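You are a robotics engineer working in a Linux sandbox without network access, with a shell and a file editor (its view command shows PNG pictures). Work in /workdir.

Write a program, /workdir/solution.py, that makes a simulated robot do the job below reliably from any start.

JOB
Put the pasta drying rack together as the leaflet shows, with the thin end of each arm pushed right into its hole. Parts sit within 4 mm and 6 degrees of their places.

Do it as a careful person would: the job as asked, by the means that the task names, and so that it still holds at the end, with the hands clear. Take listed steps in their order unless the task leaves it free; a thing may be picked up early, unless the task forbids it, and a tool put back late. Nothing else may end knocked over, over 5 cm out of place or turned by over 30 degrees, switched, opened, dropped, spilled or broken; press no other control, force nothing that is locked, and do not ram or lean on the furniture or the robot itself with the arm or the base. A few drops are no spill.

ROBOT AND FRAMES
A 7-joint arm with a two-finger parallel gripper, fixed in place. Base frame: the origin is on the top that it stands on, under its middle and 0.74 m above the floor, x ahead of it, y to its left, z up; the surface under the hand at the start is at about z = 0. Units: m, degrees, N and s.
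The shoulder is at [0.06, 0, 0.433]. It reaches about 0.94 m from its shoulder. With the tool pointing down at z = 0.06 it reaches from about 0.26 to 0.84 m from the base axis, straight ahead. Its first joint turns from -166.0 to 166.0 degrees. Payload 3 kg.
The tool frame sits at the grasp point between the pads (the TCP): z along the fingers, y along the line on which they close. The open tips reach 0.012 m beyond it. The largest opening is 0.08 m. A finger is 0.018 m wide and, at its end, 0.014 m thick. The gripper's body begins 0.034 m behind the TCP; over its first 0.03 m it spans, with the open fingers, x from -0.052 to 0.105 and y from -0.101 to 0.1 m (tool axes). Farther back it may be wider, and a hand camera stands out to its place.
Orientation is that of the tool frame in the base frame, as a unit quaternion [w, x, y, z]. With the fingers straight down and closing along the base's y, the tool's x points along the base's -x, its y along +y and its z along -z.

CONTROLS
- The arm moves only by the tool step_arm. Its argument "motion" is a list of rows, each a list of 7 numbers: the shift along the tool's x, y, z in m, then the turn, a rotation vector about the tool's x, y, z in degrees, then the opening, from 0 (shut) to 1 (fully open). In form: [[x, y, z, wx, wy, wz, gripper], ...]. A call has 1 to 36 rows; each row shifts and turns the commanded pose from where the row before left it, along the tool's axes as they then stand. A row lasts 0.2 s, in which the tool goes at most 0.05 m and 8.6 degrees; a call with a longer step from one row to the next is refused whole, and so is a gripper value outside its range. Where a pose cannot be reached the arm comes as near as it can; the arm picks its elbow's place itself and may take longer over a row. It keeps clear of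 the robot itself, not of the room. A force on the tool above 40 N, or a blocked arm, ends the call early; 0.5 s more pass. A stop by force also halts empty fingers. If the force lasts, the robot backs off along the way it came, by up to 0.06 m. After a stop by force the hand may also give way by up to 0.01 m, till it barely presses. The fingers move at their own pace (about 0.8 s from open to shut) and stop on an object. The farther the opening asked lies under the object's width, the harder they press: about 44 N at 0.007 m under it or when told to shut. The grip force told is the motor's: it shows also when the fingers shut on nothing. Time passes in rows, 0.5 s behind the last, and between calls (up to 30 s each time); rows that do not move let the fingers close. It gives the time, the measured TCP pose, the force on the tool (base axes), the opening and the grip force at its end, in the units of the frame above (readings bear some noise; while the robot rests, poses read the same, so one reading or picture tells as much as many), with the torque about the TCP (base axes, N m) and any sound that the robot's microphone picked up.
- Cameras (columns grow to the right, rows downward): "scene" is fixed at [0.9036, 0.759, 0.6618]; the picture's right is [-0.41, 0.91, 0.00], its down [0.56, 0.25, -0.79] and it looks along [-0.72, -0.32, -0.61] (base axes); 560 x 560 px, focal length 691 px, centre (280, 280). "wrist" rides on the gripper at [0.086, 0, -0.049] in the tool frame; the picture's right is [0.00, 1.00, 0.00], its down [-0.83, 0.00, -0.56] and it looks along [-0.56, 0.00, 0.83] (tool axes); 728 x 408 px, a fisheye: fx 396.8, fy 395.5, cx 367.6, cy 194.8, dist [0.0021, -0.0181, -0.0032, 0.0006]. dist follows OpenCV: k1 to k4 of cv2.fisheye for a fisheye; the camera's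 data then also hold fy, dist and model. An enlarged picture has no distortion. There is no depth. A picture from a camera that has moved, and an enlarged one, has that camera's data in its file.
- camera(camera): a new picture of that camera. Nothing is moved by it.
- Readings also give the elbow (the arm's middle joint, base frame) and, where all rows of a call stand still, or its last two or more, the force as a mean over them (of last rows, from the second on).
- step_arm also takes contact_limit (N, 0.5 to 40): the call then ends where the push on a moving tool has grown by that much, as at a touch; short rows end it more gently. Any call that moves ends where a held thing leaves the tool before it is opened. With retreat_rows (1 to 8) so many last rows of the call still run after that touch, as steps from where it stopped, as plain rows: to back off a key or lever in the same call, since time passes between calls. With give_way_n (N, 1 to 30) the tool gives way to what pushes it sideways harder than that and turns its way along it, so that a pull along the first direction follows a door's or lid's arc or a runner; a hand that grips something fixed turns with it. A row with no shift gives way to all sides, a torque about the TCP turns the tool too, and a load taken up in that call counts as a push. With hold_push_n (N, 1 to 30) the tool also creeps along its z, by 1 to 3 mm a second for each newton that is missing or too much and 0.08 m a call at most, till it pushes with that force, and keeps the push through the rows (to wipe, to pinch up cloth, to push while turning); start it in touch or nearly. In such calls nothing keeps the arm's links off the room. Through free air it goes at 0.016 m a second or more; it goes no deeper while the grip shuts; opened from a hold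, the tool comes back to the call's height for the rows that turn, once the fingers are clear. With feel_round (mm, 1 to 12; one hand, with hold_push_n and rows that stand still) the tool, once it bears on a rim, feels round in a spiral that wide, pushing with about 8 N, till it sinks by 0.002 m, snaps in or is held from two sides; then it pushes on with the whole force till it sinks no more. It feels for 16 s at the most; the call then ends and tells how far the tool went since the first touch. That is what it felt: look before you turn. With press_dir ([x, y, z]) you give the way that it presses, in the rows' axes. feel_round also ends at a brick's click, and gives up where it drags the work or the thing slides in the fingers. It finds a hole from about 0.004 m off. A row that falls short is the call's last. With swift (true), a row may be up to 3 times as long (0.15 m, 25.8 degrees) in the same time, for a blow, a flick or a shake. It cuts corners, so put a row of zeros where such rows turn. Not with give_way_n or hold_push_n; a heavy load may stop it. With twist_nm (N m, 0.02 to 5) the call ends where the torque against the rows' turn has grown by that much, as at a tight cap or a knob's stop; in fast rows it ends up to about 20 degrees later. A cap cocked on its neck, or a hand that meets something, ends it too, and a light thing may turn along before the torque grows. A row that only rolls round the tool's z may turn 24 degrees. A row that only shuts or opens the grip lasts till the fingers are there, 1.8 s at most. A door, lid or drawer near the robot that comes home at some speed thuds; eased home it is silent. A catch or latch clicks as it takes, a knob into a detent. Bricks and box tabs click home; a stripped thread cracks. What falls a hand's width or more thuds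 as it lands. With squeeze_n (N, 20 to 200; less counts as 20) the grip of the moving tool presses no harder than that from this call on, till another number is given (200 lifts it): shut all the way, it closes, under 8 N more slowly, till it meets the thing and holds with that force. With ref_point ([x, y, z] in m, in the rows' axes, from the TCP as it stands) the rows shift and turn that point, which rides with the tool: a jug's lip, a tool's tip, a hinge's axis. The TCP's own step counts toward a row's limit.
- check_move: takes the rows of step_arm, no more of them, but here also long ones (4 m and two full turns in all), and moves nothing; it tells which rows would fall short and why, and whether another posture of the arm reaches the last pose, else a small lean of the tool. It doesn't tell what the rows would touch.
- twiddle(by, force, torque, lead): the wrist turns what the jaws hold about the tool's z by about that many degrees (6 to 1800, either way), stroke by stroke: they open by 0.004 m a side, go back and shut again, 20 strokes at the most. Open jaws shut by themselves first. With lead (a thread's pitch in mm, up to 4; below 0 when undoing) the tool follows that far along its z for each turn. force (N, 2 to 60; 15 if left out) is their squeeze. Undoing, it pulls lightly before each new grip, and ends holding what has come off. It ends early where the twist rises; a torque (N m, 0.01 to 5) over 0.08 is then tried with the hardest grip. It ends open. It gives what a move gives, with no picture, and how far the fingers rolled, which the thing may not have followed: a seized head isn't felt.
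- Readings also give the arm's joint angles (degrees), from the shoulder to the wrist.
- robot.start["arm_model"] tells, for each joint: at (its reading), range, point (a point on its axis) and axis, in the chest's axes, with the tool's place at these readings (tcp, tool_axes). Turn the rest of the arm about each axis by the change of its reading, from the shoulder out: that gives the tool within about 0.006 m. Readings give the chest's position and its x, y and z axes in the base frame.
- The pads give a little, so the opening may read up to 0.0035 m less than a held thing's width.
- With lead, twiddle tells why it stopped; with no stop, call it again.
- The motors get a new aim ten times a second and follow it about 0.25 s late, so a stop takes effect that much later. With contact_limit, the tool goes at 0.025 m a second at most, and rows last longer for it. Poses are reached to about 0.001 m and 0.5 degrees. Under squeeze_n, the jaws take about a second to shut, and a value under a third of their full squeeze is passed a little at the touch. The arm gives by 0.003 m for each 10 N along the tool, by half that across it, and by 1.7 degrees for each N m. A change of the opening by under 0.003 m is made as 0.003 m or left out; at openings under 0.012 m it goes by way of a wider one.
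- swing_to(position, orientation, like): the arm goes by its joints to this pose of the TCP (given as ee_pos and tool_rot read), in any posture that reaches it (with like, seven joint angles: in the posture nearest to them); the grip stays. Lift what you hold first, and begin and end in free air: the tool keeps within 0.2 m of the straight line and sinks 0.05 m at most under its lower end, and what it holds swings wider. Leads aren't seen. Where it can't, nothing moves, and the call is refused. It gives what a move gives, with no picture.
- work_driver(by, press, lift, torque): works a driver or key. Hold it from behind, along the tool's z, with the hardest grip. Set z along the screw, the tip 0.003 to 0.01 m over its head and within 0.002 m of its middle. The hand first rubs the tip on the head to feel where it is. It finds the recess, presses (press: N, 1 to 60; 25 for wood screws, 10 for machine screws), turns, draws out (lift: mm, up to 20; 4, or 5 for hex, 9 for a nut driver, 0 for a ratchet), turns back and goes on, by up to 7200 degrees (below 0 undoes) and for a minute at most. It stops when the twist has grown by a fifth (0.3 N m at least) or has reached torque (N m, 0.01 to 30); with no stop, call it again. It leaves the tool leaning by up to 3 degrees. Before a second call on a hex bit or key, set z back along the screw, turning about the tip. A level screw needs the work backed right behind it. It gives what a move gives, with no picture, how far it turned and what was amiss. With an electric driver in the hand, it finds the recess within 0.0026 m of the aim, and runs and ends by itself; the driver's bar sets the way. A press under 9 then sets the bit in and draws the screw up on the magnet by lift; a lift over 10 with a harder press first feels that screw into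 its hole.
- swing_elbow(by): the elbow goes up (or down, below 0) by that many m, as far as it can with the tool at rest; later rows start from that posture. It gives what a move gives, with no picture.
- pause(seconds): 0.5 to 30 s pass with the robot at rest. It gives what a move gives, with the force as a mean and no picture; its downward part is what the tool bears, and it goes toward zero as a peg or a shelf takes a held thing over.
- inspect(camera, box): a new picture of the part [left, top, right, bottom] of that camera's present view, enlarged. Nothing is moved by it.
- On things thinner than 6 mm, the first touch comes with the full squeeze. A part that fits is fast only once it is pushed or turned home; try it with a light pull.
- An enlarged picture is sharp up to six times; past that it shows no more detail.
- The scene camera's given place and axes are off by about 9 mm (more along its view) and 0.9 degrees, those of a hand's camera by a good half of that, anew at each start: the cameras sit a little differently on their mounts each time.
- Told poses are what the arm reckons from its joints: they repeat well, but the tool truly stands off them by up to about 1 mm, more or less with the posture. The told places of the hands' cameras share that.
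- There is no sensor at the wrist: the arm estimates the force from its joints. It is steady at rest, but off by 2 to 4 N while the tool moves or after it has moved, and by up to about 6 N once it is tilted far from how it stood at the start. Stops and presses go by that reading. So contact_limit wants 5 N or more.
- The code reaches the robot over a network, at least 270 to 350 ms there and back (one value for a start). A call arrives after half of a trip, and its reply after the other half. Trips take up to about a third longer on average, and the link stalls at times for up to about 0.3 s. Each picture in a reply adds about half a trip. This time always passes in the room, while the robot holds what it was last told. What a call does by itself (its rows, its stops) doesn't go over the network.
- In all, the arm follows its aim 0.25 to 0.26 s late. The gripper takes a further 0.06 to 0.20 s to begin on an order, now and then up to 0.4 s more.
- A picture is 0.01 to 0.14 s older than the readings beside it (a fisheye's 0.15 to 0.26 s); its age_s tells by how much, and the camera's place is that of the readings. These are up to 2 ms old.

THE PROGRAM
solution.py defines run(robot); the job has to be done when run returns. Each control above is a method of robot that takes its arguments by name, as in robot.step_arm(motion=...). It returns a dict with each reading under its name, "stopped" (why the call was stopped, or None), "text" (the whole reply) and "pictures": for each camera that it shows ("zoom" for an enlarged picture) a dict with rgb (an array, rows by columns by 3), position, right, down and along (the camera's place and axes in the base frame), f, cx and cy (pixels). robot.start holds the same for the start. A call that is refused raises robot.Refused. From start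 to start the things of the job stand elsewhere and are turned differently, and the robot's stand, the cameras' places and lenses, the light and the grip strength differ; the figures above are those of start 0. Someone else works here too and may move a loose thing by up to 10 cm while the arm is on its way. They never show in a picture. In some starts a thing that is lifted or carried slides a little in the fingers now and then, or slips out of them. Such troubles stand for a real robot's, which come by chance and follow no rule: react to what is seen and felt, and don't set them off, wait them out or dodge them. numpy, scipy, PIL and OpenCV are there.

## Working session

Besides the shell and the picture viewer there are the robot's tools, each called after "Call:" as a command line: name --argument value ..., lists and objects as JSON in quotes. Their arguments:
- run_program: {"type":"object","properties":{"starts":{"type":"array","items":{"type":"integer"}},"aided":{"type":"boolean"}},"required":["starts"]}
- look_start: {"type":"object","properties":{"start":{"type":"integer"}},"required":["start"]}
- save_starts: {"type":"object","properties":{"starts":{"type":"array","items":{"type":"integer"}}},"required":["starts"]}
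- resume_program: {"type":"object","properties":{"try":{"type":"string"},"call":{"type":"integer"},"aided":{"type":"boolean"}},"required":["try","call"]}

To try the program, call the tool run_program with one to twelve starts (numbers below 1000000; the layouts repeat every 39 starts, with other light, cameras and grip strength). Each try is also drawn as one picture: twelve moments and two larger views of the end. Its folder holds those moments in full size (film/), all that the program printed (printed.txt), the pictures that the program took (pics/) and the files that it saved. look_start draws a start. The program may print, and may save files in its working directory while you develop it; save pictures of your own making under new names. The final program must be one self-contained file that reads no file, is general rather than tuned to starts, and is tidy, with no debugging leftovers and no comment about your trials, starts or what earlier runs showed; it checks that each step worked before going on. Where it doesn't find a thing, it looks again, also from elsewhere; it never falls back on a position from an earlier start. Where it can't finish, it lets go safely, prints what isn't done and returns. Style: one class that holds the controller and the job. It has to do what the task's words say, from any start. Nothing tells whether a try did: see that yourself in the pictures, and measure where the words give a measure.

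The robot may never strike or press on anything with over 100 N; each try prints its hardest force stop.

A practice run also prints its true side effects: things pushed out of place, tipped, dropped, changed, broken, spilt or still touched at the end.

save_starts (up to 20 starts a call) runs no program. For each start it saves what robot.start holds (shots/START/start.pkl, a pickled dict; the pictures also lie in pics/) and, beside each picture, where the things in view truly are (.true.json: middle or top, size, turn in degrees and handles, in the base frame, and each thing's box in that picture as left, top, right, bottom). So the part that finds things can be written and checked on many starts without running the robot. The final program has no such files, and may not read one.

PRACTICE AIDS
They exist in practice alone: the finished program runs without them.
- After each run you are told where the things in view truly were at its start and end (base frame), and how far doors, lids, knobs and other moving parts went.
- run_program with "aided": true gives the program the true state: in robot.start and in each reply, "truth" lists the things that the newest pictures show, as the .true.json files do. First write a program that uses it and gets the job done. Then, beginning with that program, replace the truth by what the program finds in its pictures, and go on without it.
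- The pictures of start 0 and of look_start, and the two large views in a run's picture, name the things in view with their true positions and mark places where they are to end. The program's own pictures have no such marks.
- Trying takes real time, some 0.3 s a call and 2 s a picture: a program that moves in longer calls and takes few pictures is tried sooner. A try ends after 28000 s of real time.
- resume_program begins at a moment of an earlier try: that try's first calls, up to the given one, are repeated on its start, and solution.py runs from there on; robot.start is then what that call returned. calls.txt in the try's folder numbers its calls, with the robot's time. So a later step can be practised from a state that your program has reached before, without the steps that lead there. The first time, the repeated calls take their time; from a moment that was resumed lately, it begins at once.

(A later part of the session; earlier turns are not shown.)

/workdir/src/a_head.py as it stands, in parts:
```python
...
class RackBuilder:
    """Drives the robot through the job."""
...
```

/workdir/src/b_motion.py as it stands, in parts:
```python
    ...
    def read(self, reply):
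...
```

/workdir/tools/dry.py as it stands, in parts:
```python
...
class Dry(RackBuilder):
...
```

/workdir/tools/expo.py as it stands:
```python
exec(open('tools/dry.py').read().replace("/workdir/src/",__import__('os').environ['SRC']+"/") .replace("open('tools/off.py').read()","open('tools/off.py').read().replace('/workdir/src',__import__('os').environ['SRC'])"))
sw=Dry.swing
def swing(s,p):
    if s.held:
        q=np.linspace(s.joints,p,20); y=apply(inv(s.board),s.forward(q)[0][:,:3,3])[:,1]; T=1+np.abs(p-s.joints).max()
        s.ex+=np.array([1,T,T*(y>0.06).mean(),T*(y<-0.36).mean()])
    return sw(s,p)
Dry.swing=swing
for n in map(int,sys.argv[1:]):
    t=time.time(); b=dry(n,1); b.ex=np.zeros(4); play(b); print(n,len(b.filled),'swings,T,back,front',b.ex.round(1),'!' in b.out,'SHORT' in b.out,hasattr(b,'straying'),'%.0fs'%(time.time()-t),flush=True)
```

```bash
cd /workdir; python - <<'E'
s=open('tools/expo.py').read()
s=s.replace("sw=Dry.swing\n","sw=Dry.swing\nFake.pause=lambda s,**k:None\nDry.read=lambda s,r:r\n")
open('tools/expo.py','w').write(s)
E
(SRC=/tmp/src_pre timeout 150 python tools/expo.py 16 12 1 5 > /tmp/e1.txt 2>&1 &) ; SRC=/workdir/src timeout 150 python tools/expo.py 16 12 1 5 > /tmp/e2.txt 2>&1; sleep 2; tail -n 8 /tmp/e1.txt /tmp/e2.txt
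```

```text
==> /tmp/e1.txt <==
Traceback (most recent call last):
  File "/workdir/tools/expo.py", line 12, in <module>
    t=time.time(); b=dry(n,1); b.ex=np.zeros(4); play(b); print(n,len(b.filled),'swings,T,back,front',b.ex.round(1),'!' in b.out,'SHORT' in b.out,hasattr(b,'straying'),'%.0fs'%(time.time()-t),flush=True)
                     ~~~^^^^^
  File "<string>", line 41, in dry
  File "sol", line 258, in __init__
AttributeError: 'Dry' object has no attribute 'tool'

==> /tmp/e2.txt <==
Traceback (most recent call last):
  File "/workdir/tools/expo.py", line 12, in <module>
    t=time.time(); b=dry(n,1); b.ex=np.zeros(4); play(b); print(n,len(b.filled),'swings,T,back,front',b.ex.round(1),'!' in b.out,'SHORT' in b.out,hasattr(b,'straying'),'%.0fs'%(time.time()-t),flush=True)
                     ~~~^^^^^
  File "<string>", line 41, in dry
  File "sol", line 259, in __init__
AttributeError: 'Dry' object has no attribute 'tool'
```

```bash
cd /workdir; python - <<'E'
s=open('tools/expo.py').read()
s=s.replace("Dry.read=lambda s,r:r\n","Dry.read=lambda s,r:r if r is None else RackBuilder.read(s,r)\n")
open('tools/expo.py','w').write(s)
E
(SRC=/tmp/src_pre timeout 150 python tools/expo.py 16 12 1 5 > /tmp/e1.txt 2>&1 &) ; SRC=/workdir/src timeout 150 python tools/expo.py 16 12 1 5 > /tmp/e2.txt 2>&1; sleep 2; tail -n 8 /tmp/e1.txt /tmp/e2.txt
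```

```text
==> /tmp/e1.txt <==
16 8 swings,T,back,front [22.  48.1 12.5  0. ] False False False 99s

==> /tmp/e2.txt <==
16 8 swings,T,back,front [22.  48.2 10.1  0. ] False False True 81s
```

```bash
cd /workdir; cat src/*.py > solution.py; awk 'length>120' solution.py; python -m py_compile solution.py && echo ok; cp solution.py bak/solution_070.py; rm -rf bak/src_070; cp -r src bak/src_070; grep -n "open(\|pickle\|DEBUG" solution.py; pgrep -af expo.py
```

```text
ok
```

Call:
run_program --starts '[258,259,260,261,262,263,264,265,266,267,268,269]'

```text
start 258: the program ran to its end; ended at 600 s after 265 calls; force stops 0; side effects: none; picture: runs/070_start258/film.png
truly, at the start (base frame, m): rack foot middle [0.485, 0.206, 0.029], turned -132.0 degrees; rack post middle [0.714, 0.23, 0.025], turned -46.0 degrees; rack head middle [0.547, 0.048, 0.036], turned 112.0 degrees; rack arm middle [0.585, 0.311, 0.029], turned 138.0 degrees; rack arm middle [0.615, 0.344, 0.029], turned 138.0 degrees; rack arm middle [0.645, 0.378, 0.029], turned 138.0 degrees; rack arm middle [0.675, 0.412, 0.029], turned 138.0 degrees; rack arm middle [0.392, 0.095, 0.029], turned 138.0 degrees; rack arm middle [0.362, 0.061, 0.029], turned 138.0 degrees; rack arm middle [0.332, 0.027, 0.029], turned 138.0 degrees; rack arm middle [0.302, -0.006, 0.029], turned 138.0 degrees; green t-shirt middle [0.596, -0.158, 0.032], its own corners (two of the hem, then the upper outer ends) [[0.536, -0.106, 0.001], [0.594, -0.151, 0.001], [0.561, -0.263, 0.001], [0.611, -0.065, 0.001]], the middle of its top edge [0.639, -0.233, 0.005], 21% lying open; drying rack board middle [0.523, 0.173, 0.014], turned -132.0 degrees
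truly, at the end (base frame, m): rack foot middle [0.485, 0.206, 0.029], turned -132.0 degrees; rack post middle [0.485, 0.206, 0.136], turned 138.0 degrees; rack head middle [0.485, 0.207, 0.25], turned 138.0 degrees; rack arm middle [0.412, 0.271, 0.262], turned 138.0 degrees; rack arm middle [0.583, 0.212, 0.262], turned 3.0 degrees; rack arm middle [0.55, 0.28, 0.262], turned 48.0 degrees; rack arm middle [0.491, 0.109, 0.262], turned -87.0 degrees; rack arm middle [0.42, 0.133, 0.262], turned -132.0 degrees; rack arm middle [0.558, 0.141, 0.262], turned -42.0 degrees; rack arm middle [0.388, 0.201, 0.262], turned -177.0 degrees; rack arm middle [0.48, 0.304, 0.262], turned 93.0 degrees
The rack is put together.

start 259: the program ran to its end; ended at 688 s after 305 calls; force stops 0; side effects: none; picture: runs/070_start259/film.png
truly, at the start (base frame, m): rack foot middle [0.255, 0.353, 0.029], turned -89.0 degrees; rack post middle [0.406, 0.526, 0.025], turned 0.0 degrees; rack head middle [0.416, 0.193, 0.036], turned -130.0 degrees; rack arm middle [0.257, 0.498, 0.029], turned -179.0 degrees; rack arm middle [0.256, 0.543, 0.029], turned -179.0 degrees; rack arm middle [0.255, 0.587, 0.029], turned -179.0 degrees; rack arm middle [0.254, 0.632, 0.029], turned -179.0 degrees; rack arm middle [0.262, 0.208, 0.029], turned -179.0 degrees; rack arm middle [0.263, 0.163, 0.029], turned -179.0 degrees; rack arm middle [0.264, 0.118, 0.029], turned -179.0 degrees; rack arm middle [0.265, 0.073, 0.029], turned -179.0 degrees; drying rack board middle [0.305, 0.354, 0.014], turned -89.0 degrees
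truly, at the end (base frame, m): rack foot middle [0.255, 0.353, 0.029], turned -89.0 degrees; rack post middle [0.254, 0.353, 0.136], turned -179.0 degrees; rack head middle [0.254, 0.353, 0.25], turned -89.0 degrees; rack arm middle [0.255, 0.255, 0.262], turned -89.0 degrees; rack arm middle [0.252, 0.451, 0.262], turned 91.0 degrees; rack arm middle [0.325, 0.286, 0.262], turned -44.0 degrees; rack arm middle [0.183, 0.421, 0.262], turned 137.0 degrees; rack arm middle [0.352, 0.355, 0.262], turned 1.0 degrees; rack arm middle [0.156, 0.351, 0.262], turned -179.0 degrees; rack arm middle [0.321, 0.424, 0.262], turned 46.0 degrees; rack arm middle [0.186, 0.283, 0.262], turned -134.0 degrees
The head isn't where it was.
The rack is put together.

start 260: the program ran to its end; ended at 793 s after 320 calls; force stops 0; side effects: none; picture: runs/070_start260/film.png
truly, at the start (base frame, m): rack foot middle [0.158, -0.49, 0.029], turned 102.0 degrees; rack post middle [0.282, -0.325, 0.025], turned -42.0 degrees; rack head middle [0.325, -0.566, 0.036], turned -91.0 degrees; rack arm middle [0.133, -0.357, 0.029], turned -177.0 degrees; rack arm middle [0.131, -0.312, 0.029], turned -177.0 degrees; rack arm middle [0.129, -0.267, 0.029], turned -177.0 degrees; rack arm middle [0.127, -0.222, 0.029], turned -177.0 degrees; rack arm middle [0.146, -0.647, 0.029], turned -177.0 degrees; rack arm middle [0.148, -0.692, 0.029], turned -177.0 degrees; rack arm middle [0.15, -0.737, 0.029], turned -177.0 degrees; rack arm middle [0.153, -0.782, 0.029], turned -177.0 degrees; drying rack leaflet middle [0.474, -0.278, 0.133], turned -92.0 degrees
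truly, at the end (base frame, m): rack foot middle [0.158, -0.49, 0.029], turned 102.0 degrees; rack post middle [0.158, -0.49, 0.136], turned 12.0 degrees; rack head middle [0.158, -0.49, 0.25], turned -78.0 degrees; rack arm middle [0.062, -0.51, 0.262], turned -168.0 degrees; rack arm middle [0.253, -0.468, 0.262], turned 13.0 degrees; rack arm middle [0.106, -0.573, 0.262], turned -123.0 degrees; rack arm middle [0.211, -0.408, 0.262], turned 57.0 degrees; rack arm middle [0.241, -0.542, 0.262], turned -32.0 degrees; rack arm middle [0.179, -0.585, 0.262], turned -78.0 degrees; rack arm middle [0.137, -0.395, 0.262], turned 102.0 degrees; rack arm middle [0.076, -0.438, 0.262], turned 147.0 degrees
The rack is put together.

start 261: the program ran to its end; ended at 767 s after 322 calls; force stops 0; side effects: none; picture: runs/070_start261/film.png
truly, at the start (base frame, m): rack foot middle [0.533, 0.201, 0.029], turned 0.0 degrees; rack post middle [0.363, 0.356, 0.025], turned 92.0 degrees; rack head middle [0.758, 0.354, 0.036], turned -154.0 degrees; rack arm middle [0.388, 0.206, 0.029], turned -90.0 degrees; rack arm middle [0.343, 0.206, 0.029], turned -90.0 degrees; rack arm middle [0.298, 0.206, 0.029], turned -90.0 degrees; rack arm middle [0.253, 0.207, 0.029], turned -90.0 degrees; rack arm middle [0.678, 0.206, 0.029], turned -90.0 degrees; rack arm middle [0.723, 0.206, 0.029], turned -90.0 degrees; rack arm middle [0.768, 0.206, 0.029], turned -90.0 degrees; rack arm middle [0.813, 0.205, 0.029], turned -90.0 degrees; drying rack board middle [0.533, 0.251, 0.014], turned 0.0 degrees; drying rack leaflet middle [0.281, 0.529, 0.133], turned 1.0 degrees; green t-shirt middle [0.691, 0.533, 0.032], its own corners (two of the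 hem, then the upper outer ends) [[0.696, 0.454, 0.001], [0.687, 0.526, 0.001], [0.789, 0.582, 0.001], [0.614, 0.478, 0.001]], the middle of its top edge [0.713, 0.617, 0.005], 21% lying open
truly, at the end (base frame, m): rack foot middle [0.533, 0.201, 0.029], turned 0.0 degrees; rack post middle [0.533, 0.201, 0.136], turned 180.0 degrees; rack head middle [0.533, 0.201, 0.25], turned 180.0 degrees; rack arm middle [0.534, 0.299, 0.262], turned 89.0 degrees; rack arm middle [0.603, 0.269, 0.262], turned 45.0 degrees; rack arm middle [0.465, 0.271, 0.262], turned 134.0 degrees; rack arm middle [0.464, 0.132, 0.262], turned -135.0 degrees; rack arm middle [0.532, 0.103, 0.262], turned -90.0 degrees; rack arm middle [0.435, 0.202, 0.262], turned 179.0 degrees; rack arm middle [0.631, 0.202, 0.262], turned 0.0 degrees; rack arm middle [0.601, 0.131, 0.262], turned -45.0 degrees
The post slipped out of the fingers.
The rack is put together.

start 262: the program ran to its end; ended at 765 s after 315 calls; force stops 0; side effects: none; picture: runs/070_start262/film.png
truly, at the start (base frame, m): rack foot middle [0.549, 0.286, 0.029], turned -131.0 degrees; rack post middle [0.778, 0.31, 0.025], turned -47.0 degrees; rack head middle [0.647, 0.144, 0.036], turned -69.0 degrees; rack arm middle [0.649, 0.39, 0.029], turned 139.0 degrees; rack arm middle [0.678, 0.424, 0.029], turned 139.0 degrees; rack arm middle [0.708, 0.458, 0.029], turned 139.0 degrees; rack arm middle [0.738, 0.492, 0.029], turned 139.0 degrees; rack arm middle [0.457, 0.173, 0.029], turned 139.0 degrees; rack arm middle [0.427, 0.139, 0.029], turned 139.0 degrees; rack arm middle [0.397, 0.106, 0.029], turned 139.0 degrees; rack arm middle [0.367, 0.072, 0.029], turned 139.0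 degrees
truly, at the end (base frame, m): rack foot middle [0.549, 0.286, 0.029], turned -131.0 degrees; rack post middle [0.549, 0.286, 0.136], turned 139.0 degrees; rack head middle [0.549, 0.286, 0.25], turned -41.0 degrees; rack arm middle [0.623, 0.221, 0.262], turned -41.0 degrees; rack arm middle [0.614, 0.359, 0.262], turned 48.0 degrees; rack arm middle [0.451, 0.28, 0.262], turned -177.0 degrees; rack arm middle [0.543, 0.384, 0.262], turned 93.0 degrees; rack arm middle [0.476, 0.351, 0.262], turned 138.0 degrees; rack arm middle [0.484, 0.213, 0.262], turned -131.0 degrees; rack arm middle [0.647, 0.292, 0.262], turned 3.0 degrees; rack arm middle [0.555, 0.188, 0.262], turned -86.0 degrees
The rack is put together.

start 263: the program ran to its end; ended at 657 s after 268 calls; force stops 0; side effects: none; picture: runs/070_start263/film.png
truly, at the start (base frame, m): rack foot middle [0.547, 0.192, 0.029], turned 4.0 degrees; rack post middle [0.368, 0.336, 0.025], turned 86.0 degrees; rack head middle [0.532, 0.321, 0.036], turned 93.0 degrees; rack arm middle [0.403, 0.188, 0.029], turned -86.0 degrees; rack arm middle [0.358, 0.185, 0.029], turned -86.0 degrees; rack arm middle [0.313, 0.182, 0.029], turned -86.0 degrees; rack arm middle [0.268, 0.179, 0.029], turned -86.0 degrees; rack arm middle [0.692, 0.206, 0.029], turned -86.0 degrees; rack arm middle [0.737, 0.208, 0.029], turned -86.0 degrees; rack arm middle [0.782, 0.211, 0.029], turned -86.0 degrees; rack arm middle [0.827, 0.214, 0.029], turned -86.0 degrees; drying rack board middle [0.544, 0.241, 0.014], turned 4.0 degrees
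truly, at the end (base frame, m): rack foot middle [0.547, 0.192, 0.029], turned 4.0 degrees; rack post middle [0.547, 0.192, 0.136], turned 94.0 degrees; rack head middle [0.547, 0.191, 0.25], turned -177.0 degrees; rack arm middle [0.541, 0.289, 0.262], turned 93.0 degrees; rack arm middle [0.475, 0.257, 0.262], turned 138.0 degrees; rack arm middle [0.483, 0.118, 0.262], turned -131.0 degrees; rack arm middle [0.612, 0.264, 0.262], turned 49.0 degrees; rack arm middle [0.645, 0.196, 0.262], turned 3.0 degrees; rack arm middle [0.552, 0.094, 0.262], turned -87.0 degrees; rack arm middle [0.45, 0.187, 0.262], turned -177.0 degrees; rack arm middle [0.62, 0.126, 0.262], turned -42.0 degrees
The rack is put together.

start 264: the program ran to its end; ended at 857 s after 348 calls; force stops 0; side effects: none; picture: runs/070_start264/film.png
truly, at the start (base frame, m): rack foot middle [0.523, 0.277, 0.029], turned -176.0 degrees; rack post middle [0.37, 0.418, 0.025], turned 75.0 degrees; rack head middle [0.668, 0.424, 0.036], turned -176.0 degrees; rack arm middle [0.397, 0.268, 0.029], turned -89.0 degrees; rack arm middle [0.352, 0.267, 0.029], turned -89.0 degrees; rack arm middle [0.307, 0.267, 0.029], turned -89.0 degrees; rack arm middle [0.262, 0.266, 0.029], turned -89.0 degrees; rack arm middle [0.687, 0.27, 0.029], turned -89.0 degrees; rack arm middle [0.732, 0.271, 0.029], turned -89.0 degrees; rack arm middle [0.777, 0.271, 0.029], turned -89.0 degrees; rack arm middle [0.822, 0.272, 0.029], turned -89.0 degrees; drying rack leaflet middle [0.3, 0.58, 0.133], turned 0.0 degrees; drying rack board middle [0.541, 0.314, 0.014], turned 1.0 degrees
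truly, at the end (base frame, m): rack foot middle [0.523, 0.277, 0.029], turned -176.0 degrees; rack post middle [0.523, 0.277, 0.136], turned 94.0 degrees; rack head middle [0.523, 0.277, 0.25], turned -176.0 degrees; rack arm middle [0.426, 0.268, 0.262], turned -175.0 degrees; rack arm middle [0.46, 0.203, 0.262], turned -131.0 degrees; rack arm middle [0.598, 0.214, 0.262], turned -40.0 degrees; rack arm middle [0.449, 0.341, 0.262], turned 139.0 degrees; rack arm middle [0.516, 0.375, 0.262], turned 94.0 degrees; rack arm middle [0.621, 0.285, 0.262], turned 5.0 degrees; rack arm middle [0.531, 0.18, 0.262], turned -86.0 degrees; rack arm middle [0.587, 0.351, 0.262], turned 49.0 degrees
The arm slipped out of the fingers.
The arm slipped out of the fingers.
The rack is put together.

start 265: the program ran to its end; ended at 696 s after 286 calls; force stops 0; side effects: none; picture: runs/070_start265/film.png
truly, at the start (base frame, m): rack foot middle [0.196, -0.448, 0.029], turned -91.0 degrees; rack post middle [0.355, -0.281, 0.025], turned -8.0 degrees; rack head middle [0.369, -0.47, 0.036], turned 152.0 degrees; rack arm middle [0.205, -0.303, 0.029], turned 179.0 degrees; rack arm middle [0.206, -0.258, 0.029], turned 179.0 degrees; rack arm middle [0.207, -0.213, 0.029], turned 179.0 degrees; rack arm middle [0.208, -0.168, 0.029], turned 179.0 degrees; rack arm middle [0.198, -0.593, 0.029], turned 179.0 degrees; rack arm middle [0.197, -0.638, 0.029], turned 179.0 degrees; rack arm middle [0.196, -0.683, 0.029], turned 179.0 degrees; rack arm middle [0.195, -0.728, 0.029], turned 179.0 degrees; drying rack board middle [0.246, -0.449, 0.014], turned -91.0 degrees; drying rack leaflet middle [0.519, -0.196, 0.133], turned -90.0 degrees
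truly, at the end (base frame, m): rack foot middle [0.197, -0.448, 0.029], turned -91.0 degrees; rack post middle [0.197, -0.448, 0.136], turned 89.0 degrees; rack head middle [0.196, -0.448, 0.25], turned 179.0 degrees; rack arm middle [0.294, -0.448, 0.262], turned 0.0 degrees; rack arm middle [0.125, -0.516, 0.262], turned -136.0 degrees; rack arm middle [0.128, -0.378, 0.262], turned 134.0 degrees; rack arm middle [0.267, -0.38, 0.262], turned 44.0 degrees; rack arm middle [0.264, -0.518, 0.262], turned -46.0 degrees; rack arm middle [0.193, -0.546, 0.262], turned -92.0 degrees; rack arm middle [0.198, -0.35, 0.262], turned 89.0 degrees; rack arm middle [0.099, -0.443, 0.262], turned 177.0 degrees
The rack is put together.

start 266: the program ran to its end; ended at 661 s after 277 calls; force stops 0; side effects: none; picture: runs/070_start266/film.png
truly, at the start (base frame, m): rack foot middle [0.553, 0.246, 0.029], turned 4.0 degrees; rack post middle [0.373, 0.39, 0.025], turned 86.0 degrees; rack head middle [0.556, 0.43, 0.036], turned 110.0 degrees; rack arm middle [0.408, 0.242, 0.029], turned -86.0 degrees; rack arm middle [0.363, 0.239, 0.029], turned -86.0 degrees; rack arm middle [0.319, 0.236, 0.029], turned -86.0 degrees; rack arm middle [0.274, 0.233, 0.029], turned -86.0 degrees; rack arm middle [0.698, 0.261, 0.029], turned -86.0 degrees; rack arm middle [0.743, 0.264, 0.029], turned -86.0 degrees; rack arm middle [0.788, 0.267, 0.029], turned -86.0 degrees; rack arm middle [0.832, 0.27, 0.029], turned -86.0 degrees; drying rack board middle [0.55, 0.296, 0.014], turned 4.0 degrees
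truly, at the end (base frame, m): rack foot middle [0.553, 0.246, 0.029], turned 4.0 degrees; rack post middle [0.553, 0.246, 0.136], turned 94.0 degrees; rack head middle [0.553, 0.246, 0.25], turned 94.0 degrees; rack arm middle [0.455, 0.24, 0.262], turned -176.0 degrees; rack arm middle [0.479, 0.311, 0.262], turned 138.0 degrees; rack arm middle [0.489, 0.172, 0.262], turned -130.0 degrees; rack arm middle [0.616, 0.32, 0.262], turned 49.0 degrees; rack arm middle [0.65, 0.252, 0.262], turned 3.0 degrees; rack arm middle [0.56, 0.149, 0.262], turned -86.0 degrees; rack arm middle [0.547, 0.344, 0.262], turned 93.0 degrees; rack arm middle [0.626, 0.181, 0.262], turned -41.0 degrees
The rack is put together.

start 267: the program ran to its end; ended at 760 s after 315 calls; force stops 0; side effects: none; picture: runs/070_start267/film.png
truly, at the start (base frame, m): rack foot middle [0.249, 0.501, 0.029], turned -89.0 degrees; rack post middle [0.402, 0.673, 0.025], turned -7.0 degrees; rack head middle [0.421, 0.502, 0.036], turned 105.0 degrees; rack arm middle [0.252, 0.646, 0.029], turned -179.0 degrees; rack arm middle [0.252, 0.691, 0.029], turned -179.0 degrees; rack arm middle [0.252, 0.736, 0.029], turned -179.0 degrees; rack arm middle [0.251, 0.781, 0.029], turned -179.0 degrees; rack arm middle [0.255, 0.356, 0.029], turned -179.0 degrees; rack arm middle [0.256, 0.311, 0.029], turned -179.0 degrees; rack arm middle [0.256, 0.266, 0.029], turned -179.0 degrees; rack arm middle [0.256, 0.221, 0.029], turned -179.0 degrees; green t-shirt middle [0.583, 0.36, 0.032], its own corners (two of the hem, then the upper outer ends) [[0.504, 0.355, 0.001], [0.576, 0.364, 0.001], [0.632, 0.261, 0.001], [0.528, 0.436, 0.001]], the middle of its top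 edge [0.667, 0.337, 0.005], 21% lying open; drying rack board middle [0.299, 0.502, 0.014], turned -89.0 degrees; red tea towel middle [0.41, -0.023, 0.02], its own corners [[0.519, 0.053, 0.001], [0.466, -0.046, 0.001], [0.463, -0.058, 0.013], [0.323, 0.015, 0.006]], 22% lying open
truly, at the end (base frame, m): rack foot middle [0.249, 0.501, 0.029], turned -89.0 degrees; rack post middle [0.249, 0.501, 0.136], turned -179.0 degrees; rack head middle [0.249, 0.501, 0.25], turned 91.0 degrees; rack arm middle [0.317, 0.571, 0.262], turned 46.0 degrees; rack arm middle [0.151, 0.5, 0.262], turned -179.0 degrees; rack arm middle [0.347, 0.502, 0.262], turned 1.0 degrees; rack arm middle [0.318, 0.432, 0.262], turned -45.0 degrees; rack arm middle [0.252, 0.403, 0.262], turned -88.0 degrees; rack arm middle [0.248, 0.599, 0.262], turned 91.0 degrees; rack arm middle [0.179, 0.569, 0.262], turned 136.0 degrees; rack arm middle [0.179, 0.433, 0.262], turned -136.0 degrees
The head slipped out of the fingers.
The rack is put together.

start 268: the program ran to its end; ended at 705 s after 295 calls; force stops 0; side effects: none; picture: runs/070_start268/film.png
truly, at the start (base frame, m): rack foot middle [0.517, 0.236, 0.029], turned 91.0 degrees; rack post middle [0.38, 0.41, 0.025], turned 82.0 degrees; rack head middle [0.746, 0.419, 0.036], turned -45.0 degrees; rack arm middle [0.406, 0.26, 0.029], turned -90.0 degrees; rack arm middle [0.361, 0.26, 0.029], turned -90.0 degrees; rack arm middle [0.316, 0.26, 0.029], turned -90.0 degrees; rack arm middle [0.271, 0.26, 0.029], turned -90.0 degrees; rack arm middle [0.696, 0.26, 0.029], turned -90.0 degrees; rack arm middle [0.741, 0.26, 0.029], turned -90.0 degrees; rack arm middle [0.786, 0.26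, 0.029], turned -90.0 degrees; rack arm middle [0.831, 0.26, 0.029], turned -90.0 degrees; drying rack board middle [0.55, 0.305, 0.014], turned 0.0 degrees
truly, at the end (base frame, m): rack foot middle [0.517, 0.236, 0.029], turned 91.0 degrees; rack post middle [0.517, 0.236, 0.136], turned 91.0 degrees; rack head middle [0.517, 0.236, 0.25], turned -89.0 degrees; rack arm middle [0.588, 0.168, 0.262], turned -44.0 degrees; rack arm middle [0.448, 0.304, 0.262], turned 136.0 degrees; rack arm middle [0.585, 0.307, 0.262], turned 46.0 degrees; rack arm middle [0.449, 0.166, 0.262], turned -134.0 degrees; rack arm middle [0.615, 0.239, 0.262], turned 2.0 degrees; rack arm middle [0.516, 0.334, 0.262], turned 91.0 degrees; rack arm middle [0.517, 0.138, 0.262], turned -90.0 degrees; rack arm middle [0.419, 0.235, 0.262], turned -179.0 degrees
The rack is put together.

start 269: the program ran to its end; ended at 687 s after 285 calls; force stops 0; side effects: none; picture: runs/070_start269/film.png
truly, at the start (base frame, m): rack foot middle [0.555, 0.244, 0.029], turned -3.0 degrees; rack post middle [0.394, 0.408, 0.025], turned 85.0 degrees; rack head middle [0.706, 0.401, 0.036], turned 19.0 degrees; rack arm middle [0.411, 0.257, 0.029], turned -93.0 degrees; rack arm middle [0.366, 0.26, 0.029], turned -93.0 degrees; rack arm middle [0.321, 0.263, 0.029], turned -93.0 degrees; rack arm middle [0.276, 0.265, 0.029], turned -93.0 degrees; rack arm middle [0.7, 0.24, 0.029], turned -93.0 degrees; rack arm middle [0.745, 0.237, 0.029], turned -93.0 degrees; rack arm middle [0.79, 0.235, 0.029], turned -93.0 degrees; rack arm middle [0.835, 0.232, 0.029], turned -93.0 degrees; drying rack leaflet middle [0.25, 0.58, 0.133], turned 0.0 degrees;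 drying rack board middle [0.558, 0.294, 0.014], turned -3.0 degrees
truly, at the end (base frame, m): rack foot middle [0.555, 0.244, 0.029], turned -3.0 degrees; rack post middle [0.555, 0.244, 0.136], turned 87.0 degrees; rack head middle [0.555, 0.244, 0.25], turned -3.0 degrees; rack arm middle [0.56, 0.341, 0.262], turned 87.0 degrees; rack arm middle [0.48, 0.18, 0.262], turned -139.0 degrees; rack arm middle [0.621, 0.171, 0.262], turned -48.0 degrees; rack arm middle [0.628, 0.308, 0.262], turned 41.0 degrees; rack arm middle [0.457, 0.25, 0.262], turned 177.0 degrees; rack arm middle [0.652, 0.238, 0.262], turned -4.0 degrees; rack arm middle [0.549, 0.146, 0.262], turned -93.0 degrees; rack arm middle [0.489, 0.316, 0.262], turned 132.0 degrees
The rack is put together.
```

```bash
cd /workdir; cat /tmp/ends.py | head -30; ls runs/070_start258; cmp solution.py bak/solution_070.py && echo same
```

```text
import numpy as np
D={
234:((.246,.516,-130),[(.183,.442,.262,-131),(.24,.613,.262,94),(.149,.509,.262,-176),(.256,.418,.262,-84),(.172,.58,.262,140),(.321,.452,.262,-41),(.31,.59,.262,50),(.344,.523,.262,5)]),
235:((.533,.25,-3),[(.538,.347,.262,87),(.46,.184,.264,-138),(.466,.321,.262,133),(.605,.315,.262,42),(.63,.244,.262,-3),(.435,.254,.262,177),(.528,.152,.262,-93),(.599,.178,.262,-47)]),
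236:((.566,.203,-1),[(.564,.105,.262,-92),(.499,.274,.262,134),(.497,.134,.262,-135),(.637,.272,.262,45),(.469,.207,.262,178),(.665,.202,.262,-1),(.567,.301,.262,90),(.635,.132,.262,-46)]),
237:((.61,.153,-2),[(.612,.251,.262,89),(.538,.086,.262,-137),(.543,.224,.262,133),(.681,.22,.262,44),(.512,.157,.262,177),(.708,.15,.262,-1),(.606,.055,.262,-93),(.677,.082,.262,-47)]),
238:((.263,.481,164),[(.357,.454,.262,-16),(.238,.385,.262,-104),(.169,.507,.262,164),(.291,.574,.262,73),(.177,.434,.262,-152),(.348,.528,.262,29),(.216,.566,.262,118),(.311,.395,.262,-61)]),
239:((.471,.195,4),[(.536,.268,.262,48),(.398,.26,.262,138),(.406,.122,.262,-131),(.544,.13,.262,-42),(.373,.188,.262,-176),(.477,.097,.262,-86),(.568,.2,.262,3),(.464,.293,.262,94)]),
240:((.247,.519,45),[(.179,.589,.262,134),(.15,.52,.262,179),(.248,.617,.262,90),(.246,.421,.262,-91),(.177,.451,.262,-135),(.317,.588,.262,44),(.315,.449,.262,-46),(.345,.518,.262,0)]),
241:((.199,-.514,-86),[(.272,-.578,.262,-42),(.264,-.441,.262,48),(.123,-.451,.262,141),(.135,-.588,.262,-130),(.206,-.611,.262,-86),(.296,-.506,.262,4),(.193,-.416,.262,93),(.101,-.522,.262,-175)]),
242:((.54,.096,3),[(.536,.193,.262,92),(.547,-.002,.262,-86),(.604,.169,.262,49),(.468,.162,.262,137),(.475,.023,.262,-132),(.442,.09,.262,-177),(.637,.101,.262,3),(.614,.031,.262,-41)]),
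243:((.561,-.217,-45),[(.492,-.147,.262,135),(.464,-.217,.262,-179),(.659,-.217,.262,-1),(.562,-.314,.262,-89),(.63,-.286,.262,-45),(.493,-.286,.262,-134),(.631,-.148,.262,45),(.56,-.119,.262,91)]),
244:((.595,.086,-25),[(.561,.178,.262,110),(.629,-.005,.262,-70),(.506,.125,.262,156),(.503,.052,.262,-160),(.683,.044,.262,-26),(.637,.175,.262,65),(.555,-.003,.262,-114),(.687,.12,.262,20)]),
245:((.565,.221,-139),[(.629,.148,.262,-49),(.64,.284,.262,40),(.468,.229,.262,176),(.663,.214,.262,-4),(.491,.157,.262,-139),(.503,.297,.262,129),(.573,.318,.262,85),(.558,.124,.262,-94)]),
}
for s,(f,arms) in D.items():
    a=np.array(arms); d=a[:,:2]-f[:2]; r=np.hypot(*d.T)
    k=np.round((a[:,3]-f[2])/45); ang=np.radians(f[2]+45*k)
    ideal=np.c_[0.0975*np.cos(ang),0.0975*np.sin(ang)]
    err=np.linalg.norm(np.c_[d-ideal,a[:,2]-0.262],axis=1)
    print(s,'holes',len(set(k%8)),'r %.1f..%.1f'%(r.min()*1e3,r.max()*1e3),'max off %.1f mm'%(err.max()*1e3),'max ang',np.abs(a[:,3]-f[2]-45*k).max())
calls.txt
film
film.png
pics
printed.txt
solution.py
same
```

View /workdir/runs/070_start264/film.png

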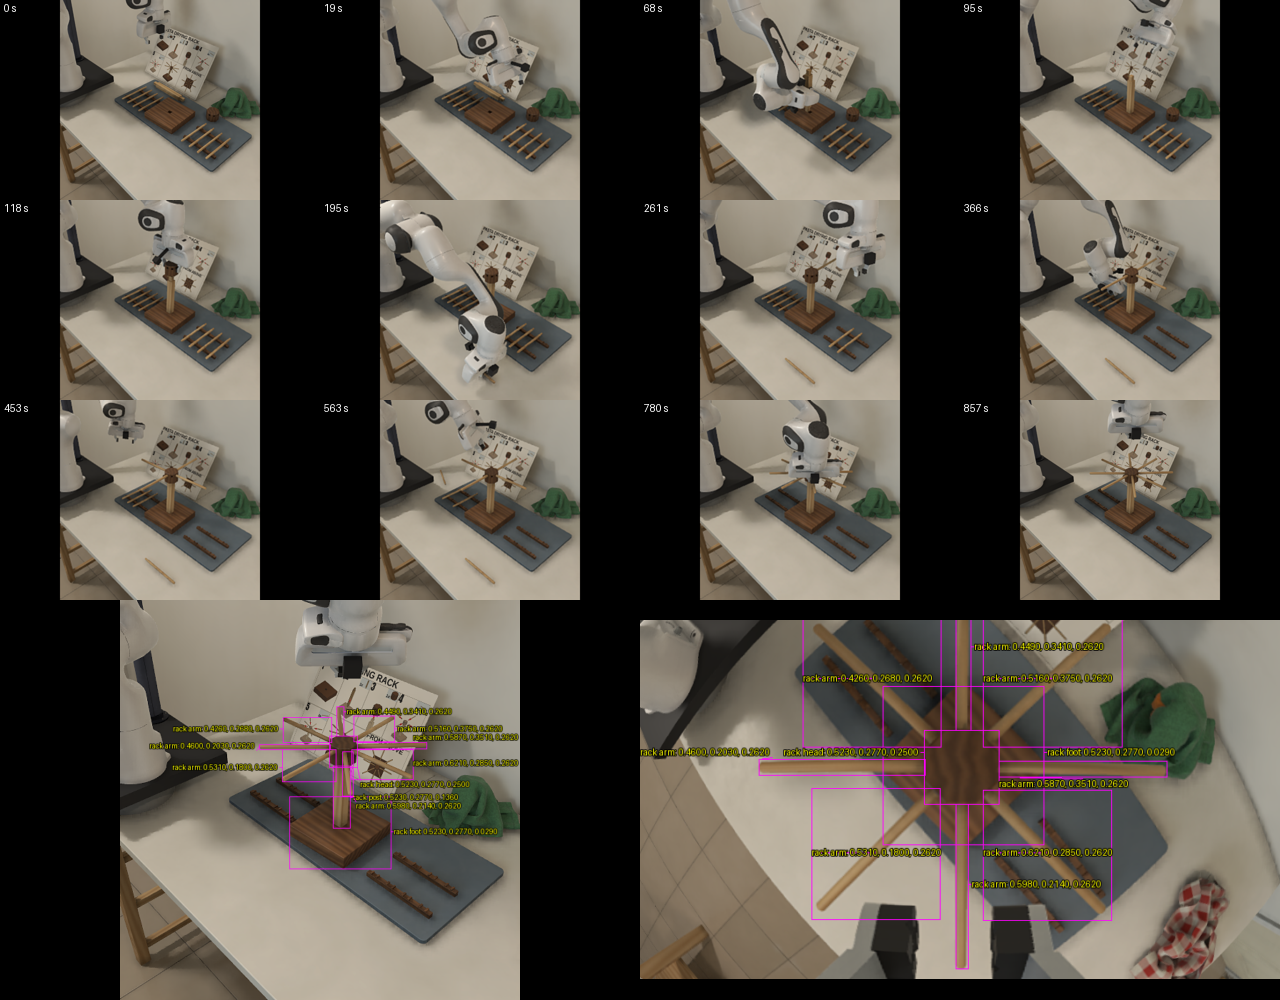

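```bash
cd /workdir; cat > /tmp/ends2.py <<'E'
import numpy as np
D={
258:((.485,.206,-132),[(.412,.271,138),(.583,.212,3),(.55,.28,48),(.491,.109,-87),(.42,.133,-132),(.558,.141,-42),(.388,.201,-177),(.48,.304,93)]),
259:((.255,.353,-89),[(.255,.255,-89),(.252,.451,91),(.325,.286,-44),(.183,.421,137),(.352,.355,1),(.156,.351,-179),(.321,.424,46),(.186,.283,-134)]),
260:((.158,-.49,102),[(.062,-.51,-168),(.253,-.468,13),(.106,-.573,-123),(.211,-.408,57),(.241,-.542,-32),(.179,-.585,-78),(.137,-.395,102),(.076,-.438,147)]),
261:((.533,.201,0),[(.534,.299,89),(.603,.269,45),(.465,.271,134),(.464,.132,-135),(.532,.103,-90),(.435,.202,179),(.631,.202,0),(.601,.131,-45)]),
262:((.549,.286,-131),[(.623,.221,-41),(.614,.359,48),(.451,.28,-177),(.543,.384,93),(.476,.351,138),(.484,.213,-131),(.647,.292,3),(.555,.188,-86)]),
263:((.547,.192,4),[(.541,.289,93),(.475,.257,138),(.483,.118,-131),(.612,.264,49),(.645,.196,3),(.552,.094,-87),(.45,.187,-177),(.62,.126,-42)]),
264:((.523,.277,-176),[(.426,.268,-175),(.46,.203,-131),(.598,.214,-40),(.449,.341,139),(.516,.375,94),(.621,.285,5),(.531,.18,-86),(.587,.351,49)]),
265:((.197,-.448,-91),[(.294,-.448,0),(.125,-.516,-136),(.128,-.378,134),(.267,-.38,44),(.264,-.518,-46),(.193,-.546,-92),(.198,-.35,89),(.099,-.443,177)]),
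266:((.553,.246,4),[(.455,.24,-176),(.479,.311,138),(.489,.172,-130),(.616,.32,49),(.65,.252,3),(.56,.149,-86),(.547,.344,93),(.626,.181,-41)]),
267:((.249,.501,-89),[(.317,.571,46),(.151,.5,-179),(.347,.502,1),(.318,.432,-45),(.252,.403,-88),(.248,.599,91),(.179,.569,136),(.179,.433,-136)]),
268:((.517,.236,91),[(.588,.168,-44),(.448,.304,136),(.585,.307,46),(.449,.166,-134),(.615,.239,2),(.516,.334,91),(.517,.138,-90),(.419,.235,-179)]),
269:((.555,.244,-3),[(.56,.341,87),(.48,.18,-139),(.621,.171,-48),(.628,.308,41),(.457,.25,177),(.652,.238,-4),(.549,.146,-93),(.489,.316,132)]),
}
for s,(f,arms) in D.items():
    a=np.array(arms); d=a[:,:2]-f[:2]; r=np.hypot(*d.T)
    k=np.round((a[:,2]-f[2])/45); ang=np.radians(f[2]+45*k)
    err=np.linalg.norm(d-np.c_[0.0975*np.cos(ang),0.0975*np.sin(ang)],axis=1)
    print(s,'holes',len(set(k%8)),'r %.1f..%.1f'%(r.min()*1e3,r.max()*1e3),'max off %.1f mm'%(err.max()*1e3),'max ang',np.abs(a[:,2]-f[2]-45*k).max())
E
python /tmp/ends2.py; grep -n "^class \|^def \|^import\|^from" solution.py | head -50; grep -n "#" solution.py | grep -i "start [0-9]\|trial\|earlier\|run [0-9]\|debug\|todo"; cat runs/070_start*/printed.txt | sort | uniq -c
```

```text
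258 holes 8 r 97.1..98.5 max off 1.6 mm max ang 0.0
259 holes 8 r 96.9..99.0 max off 1.9 mm max ang 1.0
260 holes 8 r 97.1..98.1 max off 1.8 mm max ang 1.0
261 holes 8 r 97.6..98.0 max off 1.4 mm max ang 1.0
262 holes 8 r 97.7..98.5 max off 1.2 mm max ang 1.0
263 holes 8 r 97.0..98.4 max off 2.9 mm max ang 1.0
264 holes 8 r 97.2..98.3 max off 2.2 mm max ang 1.0
265 holes 8 r 96.9..99.0 max off 3.3 mm max ang 2.0
266 holes 8 r 97.2..98.5 max off 1.2 mm max ang 1.0
267 holes 8 r 97.6..98.0 max off 3.1 mm max ang 2.0
268 holes 8 r 96.9..98.3 max off 1.8 mm max ang 1.0
269 holes 8 r 97.1..98.6 max off 2.8 mm max ang 1.0
9:import contextlib
10:import functools
11:import itertools
13:import cv2
14:import numpy as np
15:from scipy.sparse.csgraph import dijkstra
16:from scipy.spatial.distance import cdist
17:from scipy.spatial.transform import Rotation
22:def unit(v):
26:def pose(rotation=np.eye(3), place=(0, 0, 0)):
32:def shift(*place):
36:def turn(axis, degrees):
40:def nudge(six):
45:def axes(place, x, z):
52:def apply(frame, points):
56:def heading(v):
60:def gap(a, b):
66:def between(a, b, step, degrees):
75:def ramp(value, none, full):
79:def prism(sides, *levels):
86:def block(half, radius, middle=(0, 0, 0)):
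93:def rim(x, y, width, weights):
99:def balls(radius, first, last=None, count=1):
235:def middle_of(kind, place):
239:def shallow(pitch):
244:def swivel(degrees):
249:class RackBuilder:
1771:def run(robot):
      2 The arm slipped out of the fingers.
      1 The head isn't where it was.
      1 The head slipped out of the fingers.
      1 The post slipped out of the fingers.
     12 The rack is put together.
```

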